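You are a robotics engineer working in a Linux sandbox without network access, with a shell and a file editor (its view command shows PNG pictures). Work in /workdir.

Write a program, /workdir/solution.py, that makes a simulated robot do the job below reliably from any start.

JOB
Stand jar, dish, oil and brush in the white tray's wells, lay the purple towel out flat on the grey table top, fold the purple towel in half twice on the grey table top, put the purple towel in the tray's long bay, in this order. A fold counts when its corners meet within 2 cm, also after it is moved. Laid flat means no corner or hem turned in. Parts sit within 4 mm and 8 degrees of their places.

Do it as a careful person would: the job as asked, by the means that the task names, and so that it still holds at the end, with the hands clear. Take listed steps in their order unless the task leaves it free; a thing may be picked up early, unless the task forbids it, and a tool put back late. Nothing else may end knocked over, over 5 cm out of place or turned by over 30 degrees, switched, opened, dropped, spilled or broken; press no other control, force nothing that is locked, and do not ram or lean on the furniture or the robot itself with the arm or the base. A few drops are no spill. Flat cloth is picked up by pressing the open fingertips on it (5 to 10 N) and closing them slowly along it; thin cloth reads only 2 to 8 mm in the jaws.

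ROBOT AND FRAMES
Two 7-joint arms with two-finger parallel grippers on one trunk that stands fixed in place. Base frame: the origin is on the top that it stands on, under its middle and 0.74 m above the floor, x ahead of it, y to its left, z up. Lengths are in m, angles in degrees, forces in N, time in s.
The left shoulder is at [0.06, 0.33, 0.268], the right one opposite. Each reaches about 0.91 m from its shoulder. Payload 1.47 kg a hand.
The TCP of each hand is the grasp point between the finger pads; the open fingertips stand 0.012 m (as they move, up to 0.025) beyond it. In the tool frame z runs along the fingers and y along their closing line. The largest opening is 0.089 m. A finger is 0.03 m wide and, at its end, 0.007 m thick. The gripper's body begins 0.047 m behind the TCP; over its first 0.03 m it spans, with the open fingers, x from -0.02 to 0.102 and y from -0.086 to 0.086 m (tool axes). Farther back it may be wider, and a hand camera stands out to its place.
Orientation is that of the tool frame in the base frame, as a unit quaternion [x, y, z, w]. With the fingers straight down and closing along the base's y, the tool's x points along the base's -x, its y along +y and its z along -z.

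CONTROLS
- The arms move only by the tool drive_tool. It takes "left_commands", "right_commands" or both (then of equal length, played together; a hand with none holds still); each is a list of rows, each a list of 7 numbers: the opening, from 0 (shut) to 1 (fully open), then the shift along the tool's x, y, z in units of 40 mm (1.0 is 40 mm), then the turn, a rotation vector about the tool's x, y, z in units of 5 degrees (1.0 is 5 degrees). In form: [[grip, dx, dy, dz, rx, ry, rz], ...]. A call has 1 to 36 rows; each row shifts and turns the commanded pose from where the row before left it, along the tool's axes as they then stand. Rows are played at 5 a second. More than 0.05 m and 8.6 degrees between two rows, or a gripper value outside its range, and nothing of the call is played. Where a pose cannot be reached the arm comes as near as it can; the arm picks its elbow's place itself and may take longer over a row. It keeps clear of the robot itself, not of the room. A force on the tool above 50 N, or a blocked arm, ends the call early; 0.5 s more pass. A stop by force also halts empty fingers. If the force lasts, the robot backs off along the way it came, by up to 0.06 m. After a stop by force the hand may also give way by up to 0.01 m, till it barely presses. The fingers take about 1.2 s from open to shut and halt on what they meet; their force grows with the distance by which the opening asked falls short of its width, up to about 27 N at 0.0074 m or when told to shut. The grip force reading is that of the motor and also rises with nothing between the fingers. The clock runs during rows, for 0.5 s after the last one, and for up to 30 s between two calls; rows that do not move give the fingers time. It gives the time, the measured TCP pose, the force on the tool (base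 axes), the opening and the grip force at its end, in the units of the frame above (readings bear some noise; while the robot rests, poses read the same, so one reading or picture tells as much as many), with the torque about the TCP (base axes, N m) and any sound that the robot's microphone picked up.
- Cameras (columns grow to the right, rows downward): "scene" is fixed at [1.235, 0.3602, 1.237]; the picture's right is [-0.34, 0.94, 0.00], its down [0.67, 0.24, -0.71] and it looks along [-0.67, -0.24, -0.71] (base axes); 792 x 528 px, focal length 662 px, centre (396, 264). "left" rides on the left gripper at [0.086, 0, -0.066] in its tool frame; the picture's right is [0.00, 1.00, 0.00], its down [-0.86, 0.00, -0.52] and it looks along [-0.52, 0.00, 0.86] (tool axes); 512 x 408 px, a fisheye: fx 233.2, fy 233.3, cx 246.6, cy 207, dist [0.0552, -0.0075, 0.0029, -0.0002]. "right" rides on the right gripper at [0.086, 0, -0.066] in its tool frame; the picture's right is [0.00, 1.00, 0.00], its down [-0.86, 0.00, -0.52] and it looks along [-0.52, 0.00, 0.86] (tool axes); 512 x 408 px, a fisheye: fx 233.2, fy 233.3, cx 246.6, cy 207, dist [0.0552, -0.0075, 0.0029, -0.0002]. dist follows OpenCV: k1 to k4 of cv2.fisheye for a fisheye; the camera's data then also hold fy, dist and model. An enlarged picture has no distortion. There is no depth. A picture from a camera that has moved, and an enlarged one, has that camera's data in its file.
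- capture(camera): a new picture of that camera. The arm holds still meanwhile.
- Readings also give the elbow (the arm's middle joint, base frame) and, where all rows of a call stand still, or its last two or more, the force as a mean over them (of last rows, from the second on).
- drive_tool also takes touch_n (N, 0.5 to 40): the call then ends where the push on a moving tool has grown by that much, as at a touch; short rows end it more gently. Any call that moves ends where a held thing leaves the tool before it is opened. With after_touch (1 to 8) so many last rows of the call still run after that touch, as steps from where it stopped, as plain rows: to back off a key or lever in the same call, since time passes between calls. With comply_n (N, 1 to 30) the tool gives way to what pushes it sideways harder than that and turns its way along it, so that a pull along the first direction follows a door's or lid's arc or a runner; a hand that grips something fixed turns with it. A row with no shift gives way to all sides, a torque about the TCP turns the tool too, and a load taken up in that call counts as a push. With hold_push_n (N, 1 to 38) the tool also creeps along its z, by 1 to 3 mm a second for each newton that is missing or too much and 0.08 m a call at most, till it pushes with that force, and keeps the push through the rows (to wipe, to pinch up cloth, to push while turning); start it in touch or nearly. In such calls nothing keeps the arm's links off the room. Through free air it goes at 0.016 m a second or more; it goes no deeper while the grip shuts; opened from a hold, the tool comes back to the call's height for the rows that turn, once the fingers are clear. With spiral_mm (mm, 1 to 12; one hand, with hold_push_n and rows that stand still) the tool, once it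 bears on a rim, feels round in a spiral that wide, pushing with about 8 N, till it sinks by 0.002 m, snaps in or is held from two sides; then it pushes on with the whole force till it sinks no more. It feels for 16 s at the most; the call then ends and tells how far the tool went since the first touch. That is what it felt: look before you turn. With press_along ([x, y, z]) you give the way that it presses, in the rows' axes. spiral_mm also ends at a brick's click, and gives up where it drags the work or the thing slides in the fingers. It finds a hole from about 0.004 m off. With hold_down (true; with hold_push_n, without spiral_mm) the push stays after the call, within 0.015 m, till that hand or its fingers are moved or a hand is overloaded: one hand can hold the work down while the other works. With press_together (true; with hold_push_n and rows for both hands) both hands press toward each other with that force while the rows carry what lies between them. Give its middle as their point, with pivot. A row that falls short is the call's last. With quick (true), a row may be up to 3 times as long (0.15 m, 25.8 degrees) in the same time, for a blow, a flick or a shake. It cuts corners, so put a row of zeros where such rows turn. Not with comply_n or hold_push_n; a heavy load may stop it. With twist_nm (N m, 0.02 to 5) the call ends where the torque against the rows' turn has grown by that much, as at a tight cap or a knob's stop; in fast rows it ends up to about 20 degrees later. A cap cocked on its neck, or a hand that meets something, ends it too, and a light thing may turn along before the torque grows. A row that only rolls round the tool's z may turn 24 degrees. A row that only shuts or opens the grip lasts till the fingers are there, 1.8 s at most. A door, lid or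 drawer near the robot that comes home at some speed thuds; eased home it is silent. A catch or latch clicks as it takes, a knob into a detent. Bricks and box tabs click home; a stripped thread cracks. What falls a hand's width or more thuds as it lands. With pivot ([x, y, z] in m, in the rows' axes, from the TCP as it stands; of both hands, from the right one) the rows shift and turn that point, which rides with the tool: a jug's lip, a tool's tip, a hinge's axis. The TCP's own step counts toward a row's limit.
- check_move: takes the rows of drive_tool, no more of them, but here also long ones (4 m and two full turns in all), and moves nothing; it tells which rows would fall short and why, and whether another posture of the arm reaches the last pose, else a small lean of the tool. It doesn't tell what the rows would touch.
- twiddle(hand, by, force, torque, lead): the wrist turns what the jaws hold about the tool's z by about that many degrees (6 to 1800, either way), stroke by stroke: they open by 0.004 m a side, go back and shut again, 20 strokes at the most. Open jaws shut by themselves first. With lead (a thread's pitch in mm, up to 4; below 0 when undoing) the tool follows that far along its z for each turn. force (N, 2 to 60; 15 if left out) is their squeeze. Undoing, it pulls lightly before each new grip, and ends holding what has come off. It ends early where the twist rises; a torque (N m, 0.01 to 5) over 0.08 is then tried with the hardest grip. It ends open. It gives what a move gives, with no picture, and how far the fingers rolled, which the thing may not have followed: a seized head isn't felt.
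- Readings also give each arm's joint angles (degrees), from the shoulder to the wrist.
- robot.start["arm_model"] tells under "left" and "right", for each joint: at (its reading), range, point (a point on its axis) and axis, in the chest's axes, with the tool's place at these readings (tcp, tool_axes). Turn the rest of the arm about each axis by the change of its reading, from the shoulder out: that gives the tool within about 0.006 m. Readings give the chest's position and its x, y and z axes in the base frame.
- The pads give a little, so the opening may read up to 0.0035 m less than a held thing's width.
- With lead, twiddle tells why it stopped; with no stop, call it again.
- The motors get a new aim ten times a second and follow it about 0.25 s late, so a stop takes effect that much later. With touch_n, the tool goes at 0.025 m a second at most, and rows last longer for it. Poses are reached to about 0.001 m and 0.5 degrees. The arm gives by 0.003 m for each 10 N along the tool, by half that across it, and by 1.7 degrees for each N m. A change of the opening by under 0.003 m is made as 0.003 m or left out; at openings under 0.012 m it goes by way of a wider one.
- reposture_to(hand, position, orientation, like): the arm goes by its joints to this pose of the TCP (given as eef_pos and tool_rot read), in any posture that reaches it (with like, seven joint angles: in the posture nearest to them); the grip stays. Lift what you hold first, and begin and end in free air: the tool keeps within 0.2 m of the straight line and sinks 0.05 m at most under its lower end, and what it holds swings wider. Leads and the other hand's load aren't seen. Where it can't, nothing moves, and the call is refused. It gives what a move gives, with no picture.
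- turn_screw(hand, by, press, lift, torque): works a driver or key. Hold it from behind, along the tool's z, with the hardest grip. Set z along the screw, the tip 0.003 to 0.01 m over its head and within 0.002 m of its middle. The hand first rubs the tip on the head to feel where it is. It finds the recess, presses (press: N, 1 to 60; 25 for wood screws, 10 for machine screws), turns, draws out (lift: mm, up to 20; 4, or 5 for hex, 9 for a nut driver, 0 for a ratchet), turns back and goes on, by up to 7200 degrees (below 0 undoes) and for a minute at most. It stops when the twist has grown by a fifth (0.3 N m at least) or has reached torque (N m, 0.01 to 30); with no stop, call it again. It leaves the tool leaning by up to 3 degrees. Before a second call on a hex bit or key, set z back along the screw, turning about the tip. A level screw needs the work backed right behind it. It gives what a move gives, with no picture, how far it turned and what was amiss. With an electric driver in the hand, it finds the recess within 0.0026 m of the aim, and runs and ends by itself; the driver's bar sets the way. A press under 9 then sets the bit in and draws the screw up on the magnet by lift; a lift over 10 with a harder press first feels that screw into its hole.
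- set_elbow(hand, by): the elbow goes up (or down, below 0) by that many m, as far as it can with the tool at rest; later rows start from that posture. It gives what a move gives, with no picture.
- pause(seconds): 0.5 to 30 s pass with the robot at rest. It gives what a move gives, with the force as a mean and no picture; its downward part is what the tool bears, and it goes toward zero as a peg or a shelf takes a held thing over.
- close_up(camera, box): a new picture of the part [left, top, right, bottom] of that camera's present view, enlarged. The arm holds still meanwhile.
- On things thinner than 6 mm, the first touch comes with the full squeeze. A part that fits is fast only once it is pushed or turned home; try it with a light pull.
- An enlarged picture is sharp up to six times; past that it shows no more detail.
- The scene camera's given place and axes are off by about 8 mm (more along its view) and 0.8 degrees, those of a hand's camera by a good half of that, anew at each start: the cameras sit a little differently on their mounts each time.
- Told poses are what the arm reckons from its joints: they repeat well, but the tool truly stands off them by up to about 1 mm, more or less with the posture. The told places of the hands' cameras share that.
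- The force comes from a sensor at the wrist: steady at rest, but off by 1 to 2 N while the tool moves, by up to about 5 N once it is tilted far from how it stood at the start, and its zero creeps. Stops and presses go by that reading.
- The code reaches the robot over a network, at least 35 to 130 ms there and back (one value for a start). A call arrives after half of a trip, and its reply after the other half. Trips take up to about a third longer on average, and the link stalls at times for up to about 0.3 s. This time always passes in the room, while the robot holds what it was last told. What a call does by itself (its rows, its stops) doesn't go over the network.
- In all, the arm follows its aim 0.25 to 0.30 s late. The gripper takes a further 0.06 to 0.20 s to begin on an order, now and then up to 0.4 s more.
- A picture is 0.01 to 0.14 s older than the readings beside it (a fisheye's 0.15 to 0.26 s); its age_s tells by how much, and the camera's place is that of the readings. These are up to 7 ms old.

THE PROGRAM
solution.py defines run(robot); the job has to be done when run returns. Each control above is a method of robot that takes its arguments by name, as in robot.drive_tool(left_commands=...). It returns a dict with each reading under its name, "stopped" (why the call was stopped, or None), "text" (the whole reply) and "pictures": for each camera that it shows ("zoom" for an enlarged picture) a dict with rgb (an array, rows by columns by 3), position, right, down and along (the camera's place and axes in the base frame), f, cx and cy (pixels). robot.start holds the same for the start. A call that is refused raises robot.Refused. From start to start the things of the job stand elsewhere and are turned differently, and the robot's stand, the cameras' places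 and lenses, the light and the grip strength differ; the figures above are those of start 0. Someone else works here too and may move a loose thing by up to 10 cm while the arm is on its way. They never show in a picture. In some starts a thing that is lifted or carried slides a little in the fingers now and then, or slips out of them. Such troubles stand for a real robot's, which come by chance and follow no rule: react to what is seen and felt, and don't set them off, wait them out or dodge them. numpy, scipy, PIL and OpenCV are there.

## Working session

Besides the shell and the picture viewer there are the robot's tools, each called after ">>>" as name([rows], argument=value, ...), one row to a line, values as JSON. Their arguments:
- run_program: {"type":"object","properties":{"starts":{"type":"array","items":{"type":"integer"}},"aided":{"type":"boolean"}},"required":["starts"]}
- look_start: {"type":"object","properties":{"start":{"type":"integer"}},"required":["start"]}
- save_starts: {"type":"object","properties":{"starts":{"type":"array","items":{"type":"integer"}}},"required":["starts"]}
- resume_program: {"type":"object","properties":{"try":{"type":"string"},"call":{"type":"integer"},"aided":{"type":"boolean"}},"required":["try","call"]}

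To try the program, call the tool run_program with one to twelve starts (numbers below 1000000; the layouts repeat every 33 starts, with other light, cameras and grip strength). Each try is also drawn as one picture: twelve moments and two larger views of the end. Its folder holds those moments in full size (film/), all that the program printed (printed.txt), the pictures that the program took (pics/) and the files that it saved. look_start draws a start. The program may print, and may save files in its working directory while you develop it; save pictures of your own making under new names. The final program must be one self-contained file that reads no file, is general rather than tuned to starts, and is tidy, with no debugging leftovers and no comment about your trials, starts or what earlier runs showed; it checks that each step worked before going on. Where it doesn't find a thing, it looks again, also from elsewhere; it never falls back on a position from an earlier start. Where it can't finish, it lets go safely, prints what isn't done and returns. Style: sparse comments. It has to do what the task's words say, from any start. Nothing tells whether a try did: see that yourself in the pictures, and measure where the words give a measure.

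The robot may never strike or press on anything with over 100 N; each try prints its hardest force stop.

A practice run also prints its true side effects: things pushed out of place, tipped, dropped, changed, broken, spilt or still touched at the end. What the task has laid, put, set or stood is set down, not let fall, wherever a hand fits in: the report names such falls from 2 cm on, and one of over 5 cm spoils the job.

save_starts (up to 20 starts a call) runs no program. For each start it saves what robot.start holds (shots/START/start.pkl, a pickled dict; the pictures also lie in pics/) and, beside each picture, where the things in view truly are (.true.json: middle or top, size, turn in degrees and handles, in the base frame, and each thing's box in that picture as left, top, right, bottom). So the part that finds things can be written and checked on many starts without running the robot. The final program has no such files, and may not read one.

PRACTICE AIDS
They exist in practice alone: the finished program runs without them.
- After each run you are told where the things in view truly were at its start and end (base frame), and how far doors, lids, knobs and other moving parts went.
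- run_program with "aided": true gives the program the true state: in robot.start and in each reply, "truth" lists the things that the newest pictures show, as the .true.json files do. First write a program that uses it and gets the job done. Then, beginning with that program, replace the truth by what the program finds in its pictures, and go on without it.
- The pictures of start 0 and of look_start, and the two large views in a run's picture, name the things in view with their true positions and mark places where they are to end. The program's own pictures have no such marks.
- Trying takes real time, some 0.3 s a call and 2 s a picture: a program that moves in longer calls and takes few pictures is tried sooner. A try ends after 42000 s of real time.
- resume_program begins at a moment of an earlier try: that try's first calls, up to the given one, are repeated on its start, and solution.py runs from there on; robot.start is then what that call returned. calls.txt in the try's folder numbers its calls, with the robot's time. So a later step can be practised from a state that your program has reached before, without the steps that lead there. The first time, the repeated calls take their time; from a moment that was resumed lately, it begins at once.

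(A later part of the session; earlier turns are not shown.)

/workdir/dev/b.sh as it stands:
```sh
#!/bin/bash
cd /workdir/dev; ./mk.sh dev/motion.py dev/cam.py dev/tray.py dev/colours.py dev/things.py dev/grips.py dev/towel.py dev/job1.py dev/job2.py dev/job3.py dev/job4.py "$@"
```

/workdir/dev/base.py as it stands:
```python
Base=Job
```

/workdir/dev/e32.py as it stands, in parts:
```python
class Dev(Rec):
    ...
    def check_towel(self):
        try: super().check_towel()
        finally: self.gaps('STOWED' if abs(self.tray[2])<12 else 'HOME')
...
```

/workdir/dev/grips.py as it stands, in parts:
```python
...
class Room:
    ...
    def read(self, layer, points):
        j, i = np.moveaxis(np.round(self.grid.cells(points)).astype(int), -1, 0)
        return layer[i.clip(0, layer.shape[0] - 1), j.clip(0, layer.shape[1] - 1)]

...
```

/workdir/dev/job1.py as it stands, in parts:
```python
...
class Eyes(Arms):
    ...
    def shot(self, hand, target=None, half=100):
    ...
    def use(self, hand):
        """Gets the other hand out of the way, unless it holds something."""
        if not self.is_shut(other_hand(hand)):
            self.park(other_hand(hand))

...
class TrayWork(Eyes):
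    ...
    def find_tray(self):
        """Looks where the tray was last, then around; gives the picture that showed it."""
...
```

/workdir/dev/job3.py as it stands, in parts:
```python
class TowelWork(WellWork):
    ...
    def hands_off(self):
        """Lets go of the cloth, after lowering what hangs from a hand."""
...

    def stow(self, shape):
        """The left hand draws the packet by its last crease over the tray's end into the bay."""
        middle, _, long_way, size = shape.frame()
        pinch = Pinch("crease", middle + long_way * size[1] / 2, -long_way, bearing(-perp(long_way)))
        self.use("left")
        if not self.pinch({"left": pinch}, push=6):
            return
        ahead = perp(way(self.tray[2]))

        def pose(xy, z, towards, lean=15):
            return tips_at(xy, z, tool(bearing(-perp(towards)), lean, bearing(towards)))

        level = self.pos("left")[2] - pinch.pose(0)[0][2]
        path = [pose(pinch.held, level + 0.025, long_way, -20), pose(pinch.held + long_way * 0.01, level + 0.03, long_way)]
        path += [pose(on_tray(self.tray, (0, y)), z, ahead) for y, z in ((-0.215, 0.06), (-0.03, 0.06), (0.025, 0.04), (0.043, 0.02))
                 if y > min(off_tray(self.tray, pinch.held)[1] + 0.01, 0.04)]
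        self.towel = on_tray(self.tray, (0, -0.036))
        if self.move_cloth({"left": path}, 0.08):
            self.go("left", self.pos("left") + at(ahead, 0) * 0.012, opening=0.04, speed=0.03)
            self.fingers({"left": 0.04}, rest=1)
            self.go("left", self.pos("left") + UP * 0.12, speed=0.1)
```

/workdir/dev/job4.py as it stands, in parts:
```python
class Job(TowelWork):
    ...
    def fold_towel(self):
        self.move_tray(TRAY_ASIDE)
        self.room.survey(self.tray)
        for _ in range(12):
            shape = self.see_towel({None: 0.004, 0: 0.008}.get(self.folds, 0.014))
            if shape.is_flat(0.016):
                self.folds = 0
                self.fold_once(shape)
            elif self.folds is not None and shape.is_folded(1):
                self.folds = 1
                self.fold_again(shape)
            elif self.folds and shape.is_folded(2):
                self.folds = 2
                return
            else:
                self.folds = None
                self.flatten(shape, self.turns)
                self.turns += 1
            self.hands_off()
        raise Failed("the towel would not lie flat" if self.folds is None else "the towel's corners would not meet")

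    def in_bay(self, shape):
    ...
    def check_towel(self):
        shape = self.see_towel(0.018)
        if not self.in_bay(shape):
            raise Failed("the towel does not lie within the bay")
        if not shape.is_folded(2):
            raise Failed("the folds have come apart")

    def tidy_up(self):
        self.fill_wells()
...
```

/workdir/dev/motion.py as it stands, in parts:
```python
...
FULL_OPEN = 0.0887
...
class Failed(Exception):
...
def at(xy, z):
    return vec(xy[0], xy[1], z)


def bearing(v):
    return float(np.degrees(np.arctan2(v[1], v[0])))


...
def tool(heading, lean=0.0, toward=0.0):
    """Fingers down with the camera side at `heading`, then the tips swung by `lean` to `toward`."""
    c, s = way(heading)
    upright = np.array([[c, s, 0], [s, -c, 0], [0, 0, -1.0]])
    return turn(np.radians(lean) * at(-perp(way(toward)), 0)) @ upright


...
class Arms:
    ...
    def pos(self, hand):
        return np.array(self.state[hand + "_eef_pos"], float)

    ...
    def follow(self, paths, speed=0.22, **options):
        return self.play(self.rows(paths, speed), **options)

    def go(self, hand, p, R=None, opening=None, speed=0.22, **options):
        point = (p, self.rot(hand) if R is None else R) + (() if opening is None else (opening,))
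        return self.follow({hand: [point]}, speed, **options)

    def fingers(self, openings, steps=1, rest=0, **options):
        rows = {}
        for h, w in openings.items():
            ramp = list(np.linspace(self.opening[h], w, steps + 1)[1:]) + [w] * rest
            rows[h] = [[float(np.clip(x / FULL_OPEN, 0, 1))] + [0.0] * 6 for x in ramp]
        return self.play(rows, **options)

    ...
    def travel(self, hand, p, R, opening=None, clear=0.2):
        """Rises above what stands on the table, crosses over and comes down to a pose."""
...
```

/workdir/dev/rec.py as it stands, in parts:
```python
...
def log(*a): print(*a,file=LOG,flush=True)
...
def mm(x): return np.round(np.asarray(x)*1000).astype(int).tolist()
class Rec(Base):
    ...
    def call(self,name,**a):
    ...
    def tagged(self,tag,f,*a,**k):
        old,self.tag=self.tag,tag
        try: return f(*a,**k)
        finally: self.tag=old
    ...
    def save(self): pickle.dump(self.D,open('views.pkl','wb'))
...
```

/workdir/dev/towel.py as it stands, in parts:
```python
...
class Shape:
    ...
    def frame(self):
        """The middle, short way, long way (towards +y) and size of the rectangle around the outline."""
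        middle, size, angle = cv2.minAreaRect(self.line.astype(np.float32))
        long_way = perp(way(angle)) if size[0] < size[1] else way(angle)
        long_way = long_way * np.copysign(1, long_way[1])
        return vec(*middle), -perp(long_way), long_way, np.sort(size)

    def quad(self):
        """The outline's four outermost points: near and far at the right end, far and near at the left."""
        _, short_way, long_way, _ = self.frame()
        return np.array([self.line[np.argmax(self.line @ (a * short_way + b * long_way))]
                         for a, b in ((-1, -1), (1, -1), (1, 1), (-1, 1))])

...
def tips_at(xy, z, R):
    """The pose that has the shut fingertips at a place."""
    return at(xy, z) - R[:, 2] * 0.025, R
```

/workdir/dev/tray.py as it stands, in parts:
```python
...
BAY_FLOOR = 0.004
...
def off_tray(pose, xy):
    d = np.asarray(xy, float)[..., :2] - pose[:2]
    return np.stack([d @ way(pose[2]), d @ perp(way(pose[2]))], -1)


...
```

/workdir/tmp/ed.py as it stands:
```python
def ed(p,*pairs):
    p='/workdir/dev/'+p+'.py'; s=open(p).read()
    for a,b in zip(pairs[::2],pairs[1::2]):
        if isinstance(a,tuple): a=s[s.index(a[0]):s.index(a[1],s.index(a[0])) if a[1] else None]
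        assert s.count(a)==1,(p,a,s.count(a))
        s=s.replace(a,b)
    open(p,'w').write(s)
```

```bash
cd /workdir && for d in runs/040_* runs/041* runs/044_start0 runs/049_start2; do echo == $d; grep -E "^(TWICE|PAT)" $d/log.txt | cut -c1-160; done; grep -n -A14 "def pat" dev/*.py | head -50; cat dev/e33.py dev/e34.py dev/states.py | cut -c1-220 | head -120
```

```text
== runs/040_start0
== runs/040_start11
== runs/040_start3
== runs/040_start7
== runs/041_start0
== runs/041_start11
== runs/041_start3
== runs/041_start7
== runs/044_start0
TWICE [188 360s 12m]
== runs/049_start2
TWICE [140 244s 7m] 1-0 [93, -95, 30] 2-3 [21, 1, 10] 0-3 [-83, 109, 0] SPREAD 150
dev/dbg.py:107:    def path(h,prof): return [tipat(p0[h]+(p1[h]-p0[h])*f-E[h]*sx,z,tool(hd[h],l,back)) for f,z,l,sx in prof]
dev/dbg.py-108-    A.follow({h:path(h,prof) for h in HANDS},0.1); st(A,'end',*HANDS)
dev/dbg.py-109-    gaps(zoomto(A,vec(0.40,-0.2,0.0),0.45))
dev/dbg.py-110-    release(A,HANDS,0.022)
dev/dbg.py-111-    t=zoomto(A,vec(0.40,-0.2,0.0),0.4); gaps(t); return t
dev/dbg.py-112-def fold2(A,C,s=0.04,D=0.036,short=0.03,lean=25,apex=0.16,zend=0.024):
dev/dbg.py-113-    a=(C[2]+C[3])/2; b=(C[0]+C[1])/2
dev/dbg.py-114-    n=unit(b-a); e=-perp(n)
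dev/dbg.py-115-    hd=bearing(e); h='right'
dev/dbg.py-116-    A.go('left',vec(0.35,0.3,0.25),tool(-20))
dev/dbg.py-117-    scoop(A,{'right':dict(spot=a+e*s+n*D,n=n,hd=hd,w=0.054,we=0.014,t=0.008,lmax=22)})
dev/dbg.py-118-    p0=a+e*s+n*(D-0.007); p1=b+e*s-n*short
dev/dbg.py-119-    back=bearing(-n)
dev/dbg.py-120-    prof=[(0.04,0.045,-15),(0.22,0.72*apex,0),(0.5,apex,0.4*lean),(0.75,0.7*apex,0.8*lean),(0.93,0.055,lean),(1,zend,lean)]
dev/dbg.py:121:    def path(prof): return [tipat(p0+(p1-p0)*f,z,tool(hd,l,back)) for f,z,l in prof]
dev/dbg.py-122-    A.follow({'right':path(prof[:3])},0.1); st(A,'mid','right')
dev/dbg.py-123-    zoomto(A,vec(0.40,-0.15,0.05),0.35)
dev/dbg.py-124-    A.follow({'right':path(prof[3:])},0.1); st(A,'end','right')
dev/dbg.py-125-    gaps(zoomto(A,vec(0.40,-0.1,0.0),0.3))
dev/dbg.py-126-    release(A,['right'],0.03)
dev/dbg.py-127-    t=zoomto(A,vec(0.40,-0.1,0.0),0.3); gaps(t); return t
dev/dbg.py-128-def own(t): return np.array(t['own_corners'])[:,:2]
dev/dbg.py-129-def fold2r(A,C,s=0.04,D=0.036,short=0.028,lean=50,apex=0.16,zend=0.022,lmax=30):
dev/dbg.py-130-    b=(C[2]+C[3])/2; a=(C[0]+C[1])/2
dev/dbg.py-131-    n=unit(b-a); e=perp(n)
dev/dbg.py-132-    hd=bearing(e); h='right'
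dev/dbg.py-133-    A.go('left',vec(0.35,0.35,0.25),tool(0))
dev/dbg.py-134-    A.settle(h,at(a,0.15),tool(hd))
dev/dbg.py-135-    scoop(A,{'right':dict(spot=a+e*s+n*D,n=n,hd=hd,w=0.054,we=0.014,t=0.008,lmax=lmax)})
--
dev/dbg.py:139:    def path(prof): return [tipat(p0+(p1-p0)*f,z,tool(hd,l,back)) for f,z,l in prof]
dev/dbg.py-140-    A.follow({'right':path(prof)},0.1); st(A,'end','right')
dev/dbg.py-141-    gaps(zoomto(A,at(b-n*0.07+e*0.06,0.03),0.3))
dev/dbg.py-142-    R=A.rot(h); y=R[:,1]*np.sign(R[2,1])
dev/dbg.py-143-    A.go(h,A.pos(h)+y*0.009,R,0.024,speed=0.03); A.fingers({h:0.024},rest=1)
dev/dbg.py-144-    A.follow({h:[(A.pos(h)-A.rot(h)[:,2]*0.04,A.rot(h)),(A.pos(h)-A.rot(h)[:,2]*0.04+UP*0.08,tool(hd))]},0.1)
dev/dbg.py-145-    t=zoomto(A,at(b-n*0.07+e*0.06,0.0),0.25); gaps(t); return t
dev/dbg.py-146-def unhand(A,h,w):
dev/dbg.py-147-    R=A.rot(h); y=R[:,1]*np.sign(R[2,1])
dev/dbg.py-148-    A.go(h,A.pos(h)+y*(w-A.width(h))/2,R,w,speed=0.03); A.fingers({h:w},rest=1)
dev/dbg.py-149-    A.follow({h:[(A.pos(h)-R[:,2]*0.04,R),(A.pos(h)-R[:,2]*0.04+UP*0.08,tool(split(R)[0]))]},0.1)
dev/dbg.py-150-def fold2b(A,C,s=0.055,D=0.036,short=0.028,lean=50,apex=0.16,zend=0.022,lmax=30,drag=0.06):
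dev/dbg.py-151-    a=(C[2]+C[3])/2; b=(C[0]+C[1])/2
dev/dbg.py-152-    n=unit(b-a); e=-perp(n)
dev/dbg.py-153-    hd=bearing(e); h='right'
--
dev/dbg.py:165:    def path(prof): return [tipat(p0+(p1-p0)*f,z,tool(hd,l,back)) for f,z,l in prof]
dev/dbg.py-166-    A.follow({'right':path(prof)},0.1); st(A,'end','right')
dev/dbg.py-167-    gaps(zoomto(A,at(b-n*0.07+e*0.06,0.03),0.3))
dev/dbg.py-168-    unhand(A,h,0.024)
def run(robot):
    A=Rec(robot)
    try:
        A.fix['left']=FIX; A.tray=vec(0.3523,0.276,2.8); A.empty_wells=[]
        play=A.play
        def slow(rows,**k):
            r=play(rows,**k)
            o=A.call('close_up',camera='scene',box=[330,200,600,420]); b=A.T['dust brush']; t=A.T['manicure tray']
            log(len(rows['left']),A.pos('left'),'hd %.0f'%split(A.rot('left'))[0],np.round(A.force('left'),1),np.round(A.state['left_joint angles']),A.state['left_elbow'],b['centre'],b['tilt'],t['centre'],t['yaw'],t['til
            return r
        A.play=slow
        A.move_tray(vec(0.3364,0.3333,-133.3138),SIDE)
    except Exception: log(traceback.format_exc())
    finally: A.save()
def run(robot):
    A=Rec(robot); rnd=np.random.default_rng(int(robot.start['pictures']['scene']['rgb'].sum())%1000); out=[]
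    A.park('left'); h='right'
    while len(out)<110:
        xy=SHOULDER[h]+rnd.uniform(0.1,0.24)*way(rnd.uniform(-80,75)); hd=rnd.uniform(-180,180); lean=rnd.uniform(-42,64); R=tool(hd,lean,hd); p=at(xy,0.025)
        sp=min(plain_posture(h,p+UP*z,R)[1] for z in (0,HOVER))
        if sp<=0: continue
        try:
            A.look(h,handy(h,xy,0.25),0.25,radial(h,xy)) if 0 else A.travel(h,handy(h,xy,0.25),tool(radial(h,xy)))
            A.travel(h,p+UP*HOVER,R,0.07,clear=p[2]+HOVER+0.04)
            t=A.call('check_move',right_commands=A.rows({h:[(p,R)]},0.1)[h])['text']
        except Exception as e: t='EXC '+str(e)
        out.append((p,hd,lean,sp,t,A.state['right_joint angles']))
    pickle.dump(out,open('probe.pkl','wb'))
STATES={280: (0, {'left': [-0.00575, -0.00233, 0.01056, -0.00175, -0.00077, -0.00082], 'right': [0.00322, 0.00095, 0.0086, -0.00021, -0.00344, 0.01068]}, [0.4091, 0.4207, -89.414]), 258: (21, {'left': [-0.00963, -0.00193

def resumed(robot):
    A=Rec(robot); t=robot.start['time']; k=min(STATES,key=lambda k:abs(k-t)); r,fx,tray=STATES[k]
    A.fix={h:np.array(v) for h,v in fx.items()}; A.tray=np.array(tray); A.room.survey(A.tray); A.towel=LAYOUT; A.opening={h:FULL_OPEN if A.width(h)>0.08 else A.width(h) for h in HANDS}
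    return A,r
def peek(A,tag,xy,z=0.04,half=66):
    v=View(A.call('capture',camera='scene')['pictures']['scene']) if not hasattr(A,'sv') else A.sv
    A.sv=v; u=v.project(at(xy,z)); A.scene([int(x) for x in (u[0]-half,u[1]-half*2/3,u[0]+half,u[1]+half*2/3)])
    C=np.array(A.T['purple towel']['own_corners']); log('  ',tag,mm(C))
```

View /workdir/tmp/end065b.png

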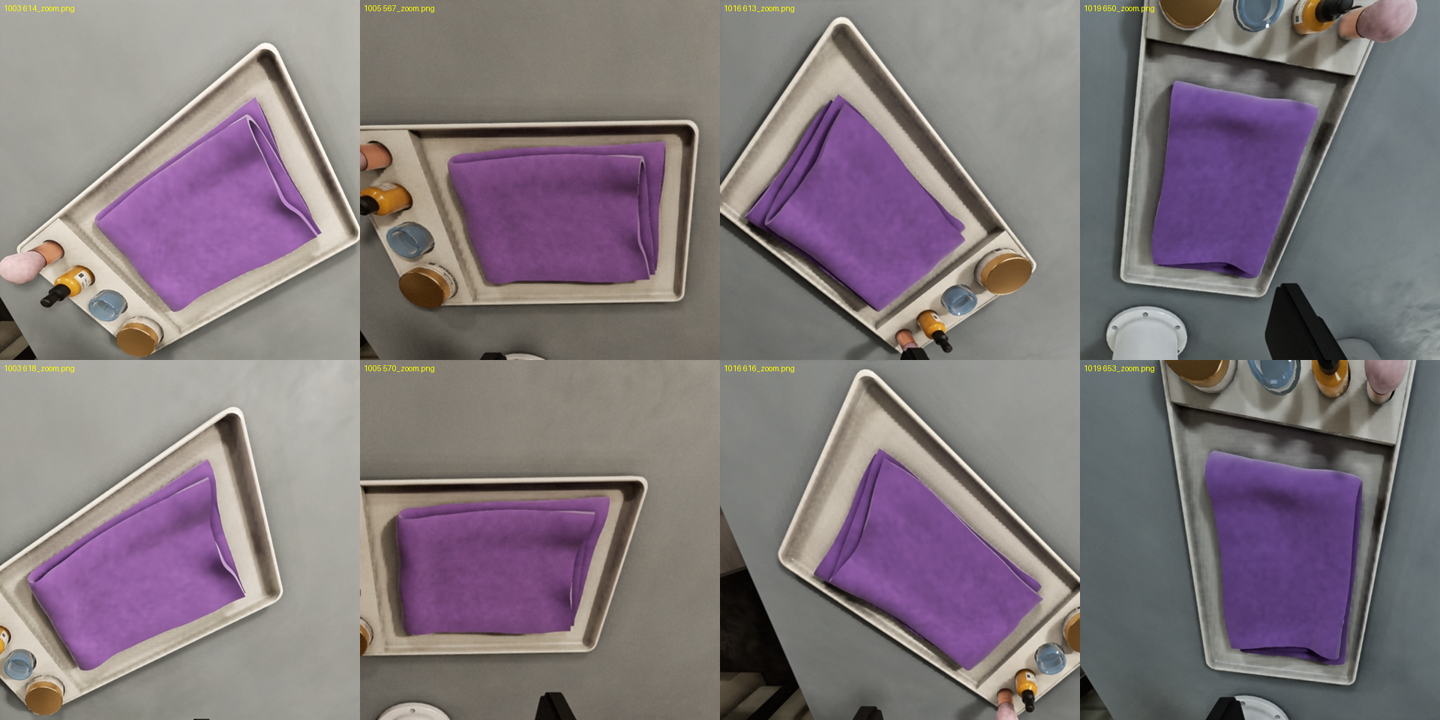

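```bash
cd /workdir && for s in 10 31 0; do grep -A12 "^ONCE" runs/064_start$s/log.txt | cut -c1-200; done; cat dev/mk.sh; grep calibrated runs/064_start{10,31,0}/log.txt
cat > dev/e35.py <<'E'
def run(robot):
    A=Rec(robot); h='right'
    def rep(tag):
        A.call('capture',camera='scene')
        C=np.array(A.T['purple towel']['own_corners']); C=C[np.argsort(C[:,2])] if not hasattr(A,'order') else C[A.order]
        if not hasattr(A,'order'): A.order=np.argsort(np.array(A.T['purple towel']['own_corners'])[:,2])
        D=C[:,None]-C[None]
        print(tag,mm(C[0]),mm(C[1:]-C[0]),'xy',mm(np.linalg.norm(D[...,:2],axis=-1).max()),'3d',mm(np.linalg.norm(D,axis=-1).max()),'top',mm(A.T['purple towel']['top_z']))
        return C
    try:
        C=rep('start'); c=C[0,:2]
        act(A,h,c,rep)
    except Exception: print(traceback.format_exc()[-300:])
E
cat > dev/v3.py <<'E'
def act(A,h,c,rep):
    R=tool(0)
    def side():
        A.go(h,at(c+(-0.02,-0.07),0.12),tool(-110),FULL_OPEN); A.go(h,at(c+(-0.02,-0.07),0.035)); A.shot(h,at(c+(0.03,0.03),0.015),110); A.go(h,at(c+(-0.02,-0.07),0.12))
    A.travel(h,at(c,0.15),tool(-60)); side()
    for tag,d,F in (('corner',(0.015,0.012),6),('bulge',(0.04,0.025),6),('bulge2',(0.03,0.05),6),('corner hard',(0.02,0.015),15)):
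        A.go(h,at(c+d,0.1),R,0.0); A.go(h,at(c+d,0.065)); A.go(h,at(c+d,0.03),touch_n=F); z=A.pos(h)[2]-0.0245
        A.fingers({h:0},rest=3); A.go(h,at(c+d,0.1),speed=0.05); A.fingers({h:0},rest=10); rep(tag+' z%.0f'%(z*1000))
    side()
E
dev/b.sh dev/base.py dev/rec.py dev/e35.py dev/v3.py
```

```text
ONCE [407 738s 16m] z [3, 9, 14, 3] 1-0 [0, -13, 6] 2-3 [4, -6, 11] c0 [306, 204, 3] c3 [302, -217, 3]
 sharp right [312, -210] was [4, 2] true [5, 3, 14] [1, 9, 3]
 sharp right [292, 217] was [4, -5] true [3, 2, 3] [4, -11, 9]
 pinch [418 757s 17m] True right [327, 219] hd -177 w 12.4/5 dz -2
 moved cloth [420 764s 17m] True right w 10.3/3 miss [1, 1, 0]
outline [437 793s 18m]  cover 0.26 size [147, 213] sides [143, 200, 137, 200] dent 6 x1.7 x1.7 [0 e5]1.9 x2.0 | TRUE [[312, -200, 26], [314, -204, 18], [315, -204, 10], [312, -198, 3]] top 34 open 0.2
outline [443 798s 18m]  cover 0.26 size [149, 213] sides [143, 203, 136, 203] dent 6 x1.5 x1.6 [0 e6]1.8 x2.4 | TRUE [[312, -200, 26], [314, -204, 18], [315, -204, 10], [312, -198, 3]] top 34 open 0.2
outline [449 805s 19m]  cover 0.26 size [148, 211] sides [139, 201, 137, 200] dent 6 x1.7 [0 e4]2.0 x2.0 x2.0 | TRUE [[312, -200, 26], [314, -204, 18], [315, -204, 10], [312, -198, 3]] top 34 open 0.2
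outline [455 812s 19m]  cover 0.26 size [148, 213] sides [142, 201, 136, 203] dent 6 x1.6 x1.8 [0 e5]2.1 x2.5 | TRUE [[312, -200, 26], [314, -204, 18], [315, -204, 10], [312, -198, 3]] top 34 open 0.2
tray [473 856s 20m] [0.3544 0.2627 2.9627] from None
outline [480 867s 20m]  cover 0.26 size [147, 211] sides [139, 203, 136, 201] dent 6 x1.6 x1.7 x1.8 [0 e4]2.0 | TRUE [[312, -200, 26], [314, -204, 18], [315, -204, 10], [312, -198, 3]] top 34 open 0.2
outline [486 874s 20m]  cover 0.26 size [149, 213] sides [141, 203, 137, 202] dent 6 x1.5 x1.6 [0 e6]1.9 x2.4 | TRUE [[312, -200, 26], [314, -204, 18], [315, -204, 10], [312, -198, 3]] top 34 open 0.2
S0 [486 874s 20m] z [26, 18, 10, 3] 1-0 [2, -4, -8] 2-3 [3, -6, 7] 0-3 [0, -2, 23] SPREAD 7
ONCE [385 724s 17m] z [3, 9, 15, 3] 1-0 [5, -6, 6] 2-3 [-3, 1, 12] c0 [306, 206, 3] c3 [306, -215, 3]
 sharp right [312, -199] was [1, 2] true [2, 2, 15] [5, 1, 3]
 sharp right [292, 222] was [6, -3] true [2, 0, 3] [7, -6, 9]
 pinch [396 745s 17m] True right [327, 223] hd -178 w 13.3/9 dz -1
 moved cloth [398 751s 18m] True right w 11.6/3 miss [1, 1, 0]
outline [415 781s 19m]  cover 0.26 size [147, 218] sides [129, 207, 140, 203] dent 12 x1.4 x1.5 x2.3 [1 e3]3.3 | TRUE [[310, -183, 27], [322, -198, 21], [312, -195, 9], [316, -196, 3]] top 34 open 0.2
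outline [421 786s 19m]  cover 0.27 size [149, 219] sides [130, 209, 142, 204] dent 11 x1.5 x1.8 x2.4 [3 e3]3.1 | TRUE [[310, -183, 27], [322, -198, 21], [312, -195, 9], [316, -196, 3]] top 34 open 0.2
outline [427 793s 19m]  cover 0.26 size [147, 219] sides [129, 209, 138, 203] dent 11 x1.4 x1.5 x2.1 [1 e3]2.6 | TRUE [[310, -183, 27], [322, -198, 21], [312, -195, 9], [316, -196, 3]] top 34 open 0.2
outline [433 800s 19m]  cover 0.27 size [149, 219] sides [129, 209, 141, 207] dent 12 x1.2 x1.6 x2.2 [1 e2]3.3 | TRUE [[310, -183, 27], [322, -198, 21], [312, -195, 9], [316, -196, 3]] top 34 open 0.2
tray [451 841s 20m] [0.3534 0.2714 2.9078] from None
outline [458 853s 20m]  cover 0.26 size [147, 219] sides [129, 207, 139, 204] dent 12 x1.3 x1.5 x2.6 [1 e2]2.8 | TRUE [[310, -183, 27], [322, -198, 21], [312, -195, 9], [316, -196, 3]] top 34 open 0.2
outline [464 859s 20m]  cover 0.27 size [149, 219] sides [129, 209, 141, 206] dent 12 x1.4 x1.9 x2.3 [1 e2]3.2 | TRUE [[310, -183, 27], [322, -198, 21], [312, -195, 9], [316, -196, 3]] top 34 open 0.2
S0 [464 859s 20m] z [27, 21, 9, 3] 1-0 [11, -16, -6] 2-3 [-4, 1, 6] 0-3 [-5, 13, 24] SPREAD 19
ONCE [411 811s 18m] z [4, 8, 14, 3] 1-0 [-4, -9, 4] 2-3 [-4, -2, 11] c0 [308, 217, 4] c3 [307, -203, 3]
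 sharp right [307, -196] was [0, 1] true [3, 2, 14] [7, 4, 3]
 sharp right [295, 228] was [4, -7] true [5, 0, 4] [1, -9, 8]
 pinch [422 833s 19m] True right [330, 228] hd -179 w 13.9/14 dz -1
 moved cloth [424 840s 19m] True right w 13.9/15 miss [-1, 0, -1]
outline [441 869s 20m]  cover 0.27 size [150, 217] sides [143, 205, 138, 198] dent 7 x1.6 x1.8 x2.7 [1 e2]2.8 | TRUE [[307, -178, 26], [302, -187, 18], [309, -194, 9], [313, -191, 3]] top 34 open 0.27
outline [447 876s 20m]  cover 0.27 size [151, 217] sides [144, 207, 139, 198] dent 6 x1.9 x1.9 [1 e0]2.8 x3.0 | TRUE [[307, -178, 26], [302, -187, 18], [309, -194, 9], [313, -191, 3]] top 34 open 0.27
outline [453 883s 21m]  cover 0.27 size [150, 217] sides [143, 206, 138, 197] dent 6 x1.6 x1.8 [1 e5]2.7 x2.7 | TRUE [[307, -178, 26], [302, -187, 18], [309, -194, 9], [313, -191, 3]] top 34 open 0.27
outline [459 889s 21m]  cover 0.27 size [151, 216] sides [144, 207, 139, 198] dent 6 x1.9 x2.0 [1 e4]2.6 x3.0 | TRUE [[307, -178, 26], [302, -187, 18], [309, -194, 9], [313, -191, 3]] top 34 open 0.27
tray [477 931s 22m] [0.3672 0.274  0.1109] from None
outline [484 944s 22m]  cover 0.27 size [150, 217] sides [144, 205, 137, 198] dent 7 x1.8 x2.0 [1 e1]2.6 x2.7 | TRUE [[307, -178, 26], [302, -187, 18], [309, -194, 9], [313, -191, 3]] top 34 open 0.27
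outline [490 951s 22m]  cover 0.27 size [150, 217] sides [144, 207, 139, 198] dent 6 x1.8 x1.8 x2.8 [1 e5]2.8 | TRUE [[307, -178, 26], [302, -187, 18], [309, -194, 9], [313, -191, 3]] top 34 open 0.27
S0 [490 951s 22m] z [26, 18, 9, 3] 1-0 [-5, -9, -8] 2-3 [-4, -3, 6] 0-3 [-6, 13, 23] SPREAD 16
#!/bin/bash
cd /workdir; cat "$@" > solution.py; python3 -c "import ast;ast.parse(open('solution.py').read())"; date
runs/064_start10/log.txt:calibrated [16 30s 1m] left array([-0.0044, -0.0084,  0.0037,  0.0033, -0.0031, -0.0026])
runs/064_start10/log.txt:calibrated [29 56s 1m] right array([-0.0017,  0.0095, -0.0071,  0.0016, -0.0045, -0.0073])
runs/064_start31/log.txt:calibrated [16 34s 1m] left array([ 0.0055, -0.002 ,  0.0065,  0.0006,  0.0053,  0.0106])
runs/064_start31/log.txt:calibrated [29 58s 2m] right array([ 0.0086, -0.006 , -0.0009, -0.0003, -0.0026, -0.0011])
runs/064_start0/log.txt:calibrated [16 33s 1m] left array([-0.0054,  0.0003,  0.0111, -0.0026, -0.0006, -0.0009])
runs/064_start0/log.txt:calibrated [29 59s 1m] right array([ 0.0024, -0.0004,  0.0087,  0.0004, -0.0035,  0.0104])
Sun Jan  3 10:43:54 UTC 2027
```

>>> resume_program(try="064_start31", call=415, aided=true)

```text
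start 31: the program ran to its end; ended at 837 s after 39 calls; force stops 0; side effects: none; picture: runs/066_start31/film.png
truly, at the start (base frame, m): manicure tray middle [0.383, 0.263, 0.009], turned -69.0 degrees; hand cream jar middle [0.23, -0.28, 0.025], turned -60.0 degrees; dappen dish middle [0.26, -0.37, 0.021], turned -102.0 degrees; cuticle oil bottle middle [0.364, -0.292, 0.025], turned 15.0 degrees; dust brush middle [0.365, -0.411, 0.016], turned 68.0 degrees; purple towel middle [0.448, -0.343, 0.021], its own corners [[0.374, -0.27, 0.023], [0.572, -0.307, 0.004], [0.447, -0.457, 0.003], [0.443, -0.268, 0.003]], 26% lying open; grey table top top [0.225, -0.05, 0.0], turned 90.0 degrees; tray's long bay top [0.349, 0.25, 0.004], turned -69.0 degrees; care board middle [0.267, -0.372, 0.003], turned 87.0 degrees
truly, at the end (base frame, m): manicure tray middle [0.413, 0.421, 0.009], turned -90.0 degrees; hand cream jar middle [0.548, 0.484, 0.023], turned -137.0 degrees; dappen dish middle [0.546, 0.428, 0.019], turned 169.0 degrees; cuticle oil bottle middle [0.546, 0.383, 0.042], turned -125.0 degrees; dust brush middle [0.547, 0.343, 0.042], turned -77.0 degrees; purple towel middle [0.373, -0.09, 0.012], its own corners [[0.309, -0.184, 0.021], [0.321, -0.196, 0.021], [0.312, -0.193, 0.009], [0.316, -0.194, 0.003]], 27% lying open; grey table top top [0.225, -0.05, 0.0], turned 90.0 degrees; tray's long bay top [0.377, 0.421, 0.004], turned -90.0 degrees; care board middle [0.267, -0.372, 0.003], turned 87.0 degrees
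truly, parts that move: pink order box inner wall turns from 90 (shut) to 0 (open) degrees: -0 at the start, -0 to -0 on the way, -0 at the end
start [316, -196, 3] [[-4, 1, 6], [6, -2, 18], [-6, 13, 24]] xy 19 3d 28 top 34
corner z13 [316, -195, 3] [[-4, 1, 6], [5, -2, 18], [-6, 10, 19]] xy 16 3d 22 top 34
bulge z14 [317, -194, 3] [[-5, 1, 6], [5, -2, 18], [-7, 10, 19]] xy 17 3d 23 top 34
bulge2 z14 [316, -194, 3] [[-4, 1, 6], [5, -2, 18], [-6, 10, 20]] xy 16 3d 23 top 34
corner hard z11 [316, -194, 3] [[-4, 1, 6], [5, -2, 18], [-7, 10, 18]] xy 17 3d 22 top 34
```

```bash
cd /workdir && cat > tmp/zz.py <<'E'
import glob,sys
from PIL import Image, ImageDraw
p=[q for a in sys.argv[1:] for q in sorted(glob.glob('/workdir/runs/%s*/pics/*zoom.png'%a))]
n=len(p); c=min(n,4); S=1400//c if c>2 else 512
W=Image.new('RGB',(c*S,((n-1)//c+1)*S))
for i,q in enumerate(p):
    im=Image.open(q).convert('RGB'); im=im.resize((S,int(S*im.size[1]/im.size[0]))); ImageDraw.Draw(im).text((5,5),q[14:],fill=(255,255,0)); W.paste(im,(i%c*S,i//c*S))
W.save('/workdir/tmp/zz.png')
E
python3 tmp/zz.py 066
```

```text
(no output)
```

View /workdir/tmp/zz.png

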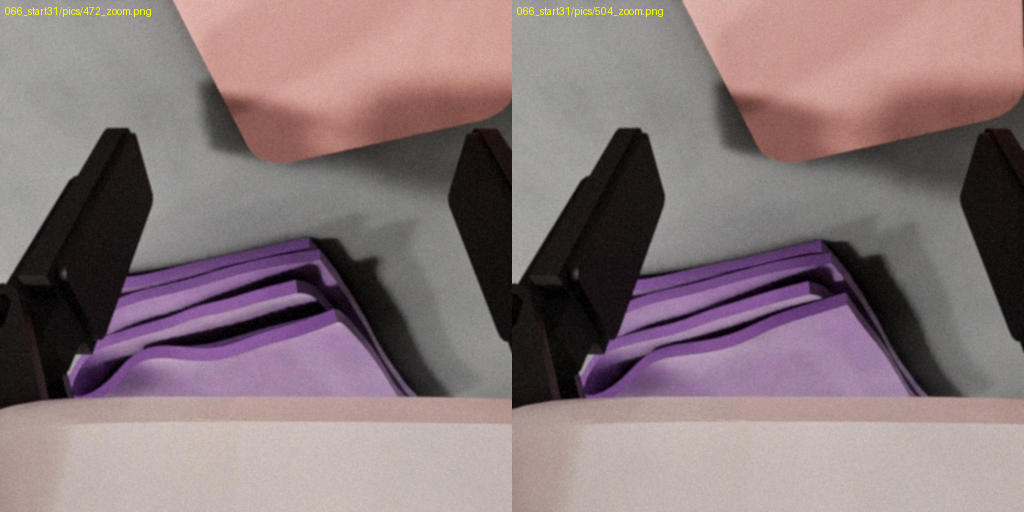

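```bash
cd /workdir && cat > dev/v3.py <<'E'
def act(A,h,c,rep):
    R=tool(0)
    def side():
        A.go(h,at(c+(0.01,-0.03),0.12),tool(-110),FULL_OPEN); A.go(h,at(c+(0.01,-0.03),0.06)); A.shot(h,at(c+(0.03,0.03),0.015),110); A.go(h,at(c+(-0.02,-0.07),0.12))
    A.travel(h,at(c,0.15),tool(-60))
    for z in (0.026,0.023,0.020):
        A.follow({h:[(*tips_at(c+(0.02,0.12),0.06,R),0.0),tips_at(c+(0.02,0.12),z+0.01,R)]}); A.follow({h:[tips_at(c+(0.02,0.10),z,R),tips_at(c+(0.02,-0.01),z,R),tips_at(c+(0.02,-0.012),0.06,R)]},0.04); A.fingers({h:0},rest=10); rep('stroke %.3f'%z)
    for tag,d,F in (('corner',(0.015,0.012),6),):
        A.go(h,at(c+d,0.1),R,0.0); A.go(h,at(c+d,0.065)); A.go(h,at(c+d,0.03),touch_n=F); z=A.pos(h)[2]-0.0245
        A.fingers({h:0},rest=3); A.go(h,at(c+d,0.1),speed=0.05); A.fingers({h:0},rest=10); rep(tag+' z%.0f'%(z*1000))
    side()
E
dev/b.sh dev/base.py dev/rec.py dev/e35.py dev/v3.py
```

```text
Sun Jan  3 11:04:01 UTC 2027
```

>>> resume_program(try="064_start31", call=415, aided=true)

```text
start 31: the program ran to its end; ended at 829 s after 26 calls; force stops 0; side effects: none; picture: runs/067_start31/film.png
truly, at the start (base frame, m): manicure tray middle [0.383, 0.263, 0.009], turned -69.0 degrees; hand cream jar middle [0.23, -0.28, 0.025], turned -60.0 degrees; dappen dish middle [0.26, -0.37, 0.021], turned -102.0 degrees; cuticle oil bottle middle [0.364, -0.292, 0.025], turned 15.0 degrees; dust brush middle [0.365, -0.411, 0.016], turned 68.0 degrees; purple towel middle [0.448, -0.343, 0.021], its own corners [[0.374, -0.27, 0.023], [0.572, -0.307, 0.004], [0.447, -0.457, 0.003], [0.443, -0.268, 0.003]], 26% lying open; grey table top top [0.225, -0.05, 0.0], turned 90.0 degrees; tray's long bay top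 [0.349, 0.25, 0.004], turned -69.0 degrees; care board middle [0.267, -0.372, 0.003], turned 87.0 degrees
truly, at the end (base frame, m): manicure tray middle [0.413, 0.421, 0.009], turned -90.0 degrees; hand cream jar middle [0.548, 0.484, 0.023], turned -137.0 degrees; dappen dish middle [0.546, 0.428, 0.019], turned 169.0 degrees; cuticle oil bottle middle [0.546, 0.383, 0.042], turned -125.0 degrees; dust brush middle [0.547, 0.343, 0.042], turned -77.0 degrees; purple towel middle [0.371, -0.103, 0.012], its own corners [[0.317, -0.207, 0.023], [0.327, -0.214, 0.021], [0.317, -0.212, 0.009], [0.322, -0.212, 0.003]], 27% lying open; grey table top top [0.225, -0.05, 0.0], turned 90.0 degrees; tray's long bay top [0.377, 0.421, 0.004], turned -90.0 degrees; care board middle [0.267, -0.372, 0.003], turned 87.0 degrees
truly, parts that move: pink order box inner wall turns from 90 (shut) to 0 (open) degrees: -0 at the start, -0 to -0 on the way, -0 at the end
start [316, -196, 3] [[-4, 1, 6], [6, -2, 18], [-6, 13, 24]] xy 19 3d 28 top 34
stroke 0.026 [316, -196, 3] [[-4, 1, 6], [5, -2, 18], [-6, 12, 22]] xy 18 3d 26 top 34
stroke 0.023 [316, -196, 3] [[-4, 1, 6], [5, -2, 18], [-5, 9, 20]] xy 15 3d 22 top 34
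stroke 0.020 [322, -212, 3] [[-5, 0, 6], [5, -2, 18], [-6, 5, 20]] xy 13 3d 21 top 34
corner z14 [322, -212, 3] [[-5, 0, 6], [5, -2, 18], [-5, 5, 20]] xy 12 3d 21 top 34
```

```bash
cd /workdir && grep -n "def stow\b\|def stow(" dev/job*.py; grep -n "self.folds = 2" dev/job*.py; cat tmp/ed.py; python3 - <<'E'
exec(open('/workdir/tmp/ed.py').read())
ed('job3','''    def stow(self, shape):''','''    def smooth(self, hand, shape, floor):
        """Strokes the packet's top ply out towards the four corners and pats them together."""
        _, across, long_way, _ = shape.frame()
        corner, R = shape.quad()[0] + across * 0.022, tool(bearing(across))
        start, *stroke, over, down = (tips_at(corner + long_way * y, floor + z, R) for y, z in (
            (0.12, 0.06), (0.12, 0.031), (0.1, 0.021), (-0.008, 0.021), (-0.008, 0.04), (0.015, 0.035), (0.015, 0.006)))
        self.use(hand)
        self.travel(hand, *start, 0, clear=0.16)
        self.follow({hand: stroke + [over]}, 0.04)
        self.go(hand, *down, touch_n=6)
        self.fingers({hand: 0}, rest=3)
        self.follow({hand: [over, (at(over[0], 0.15), R, 0.04)]}, 0.08)

    def stow(self, shape):''')
ed('job4','''                self.folds = 2
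                return''','''                self.folds = 2
                return self.smooth("right", shape, 0)''','''            self.hands_off()
            self.find_tray()
        self.check_towel()''','''            self.hands_off()
            self.find_tray()
        self.smooth("left", self.check_towel(), BAY_FLOOR)''','''            raise Failed("the folds have come apart")
''','''            raise Failed("the folds have come apart")
        return shape
''')
E
cat > dev/v.py <<'E'
ITEMS=True; LIMIT=2500
def vary(A,k): pass
def _rep(A,tag):
    A.tagged('mark',A.call,'close_up',camera='scene',box=[200,200,620,480]); t=A.T['purple towel']
    C=np.array(t['own_corners'])
    if not hasattr(A,'order'): A.order=np.argsort(C[:,2])
    C=C[A.order]; D=C[:,None]-C[None]
    log('REP',tag,mm(C[0]),mm(C[1:]-C[0]),'xy',mm(np.linalg.norm(D[...,:2],axis=-1).max()),'3d',mm(np.linalg.norm(D,axis=-1).max()),'mid',mm(off_tray(A.tray,np.array(t['centre']))-(0,-0.036)))
_sm=Dev.smooth
def smooth(A,hand,shape,floor):
    _rep(A,hand[0]+'0'); go=A.go
    def g(*a,**k):
        if k.get('touch_n')==6: _rep(A,hand[0]+'1')
        return go(*a,**k)
    A.go=g
    try: _sm(A,hand,shape,floor)
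    finally: del A.go
    _rep(A,hand[0]+'2')
Dev.smooth=smooth
_wd=Dev.tidy_up
def tidy_up(A): _wd(A); _rep(A,'end')
Dev.tidy_up=tidy_up
E
dev/b.sh dev/base.py dev/rec.py dev/e32.py dev/v.py
```

```text
dev/job3.py:304:    def stow(self, shape):
dev/job3_old52.py:237:    def stow(self, shape):
dev/job4.py:31:                self.folds = 2
def ed(p,*pairs):
    p='/workdir/dev/'+p+'.py'; s=open(p).read()
    for a,b in zip(pairs[::2],pairs[1::2]):
        if isinstance(a,tuple): a=s[s.index(a[0]):s.index(a[1],s.index(a[0])) if a[1] else None]
        assert s.count(a)==1,(p,a,s.count(a))
        s=s.replace(a,b)
    open(p,'w').write(s)
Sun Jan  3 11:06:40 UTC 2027
```

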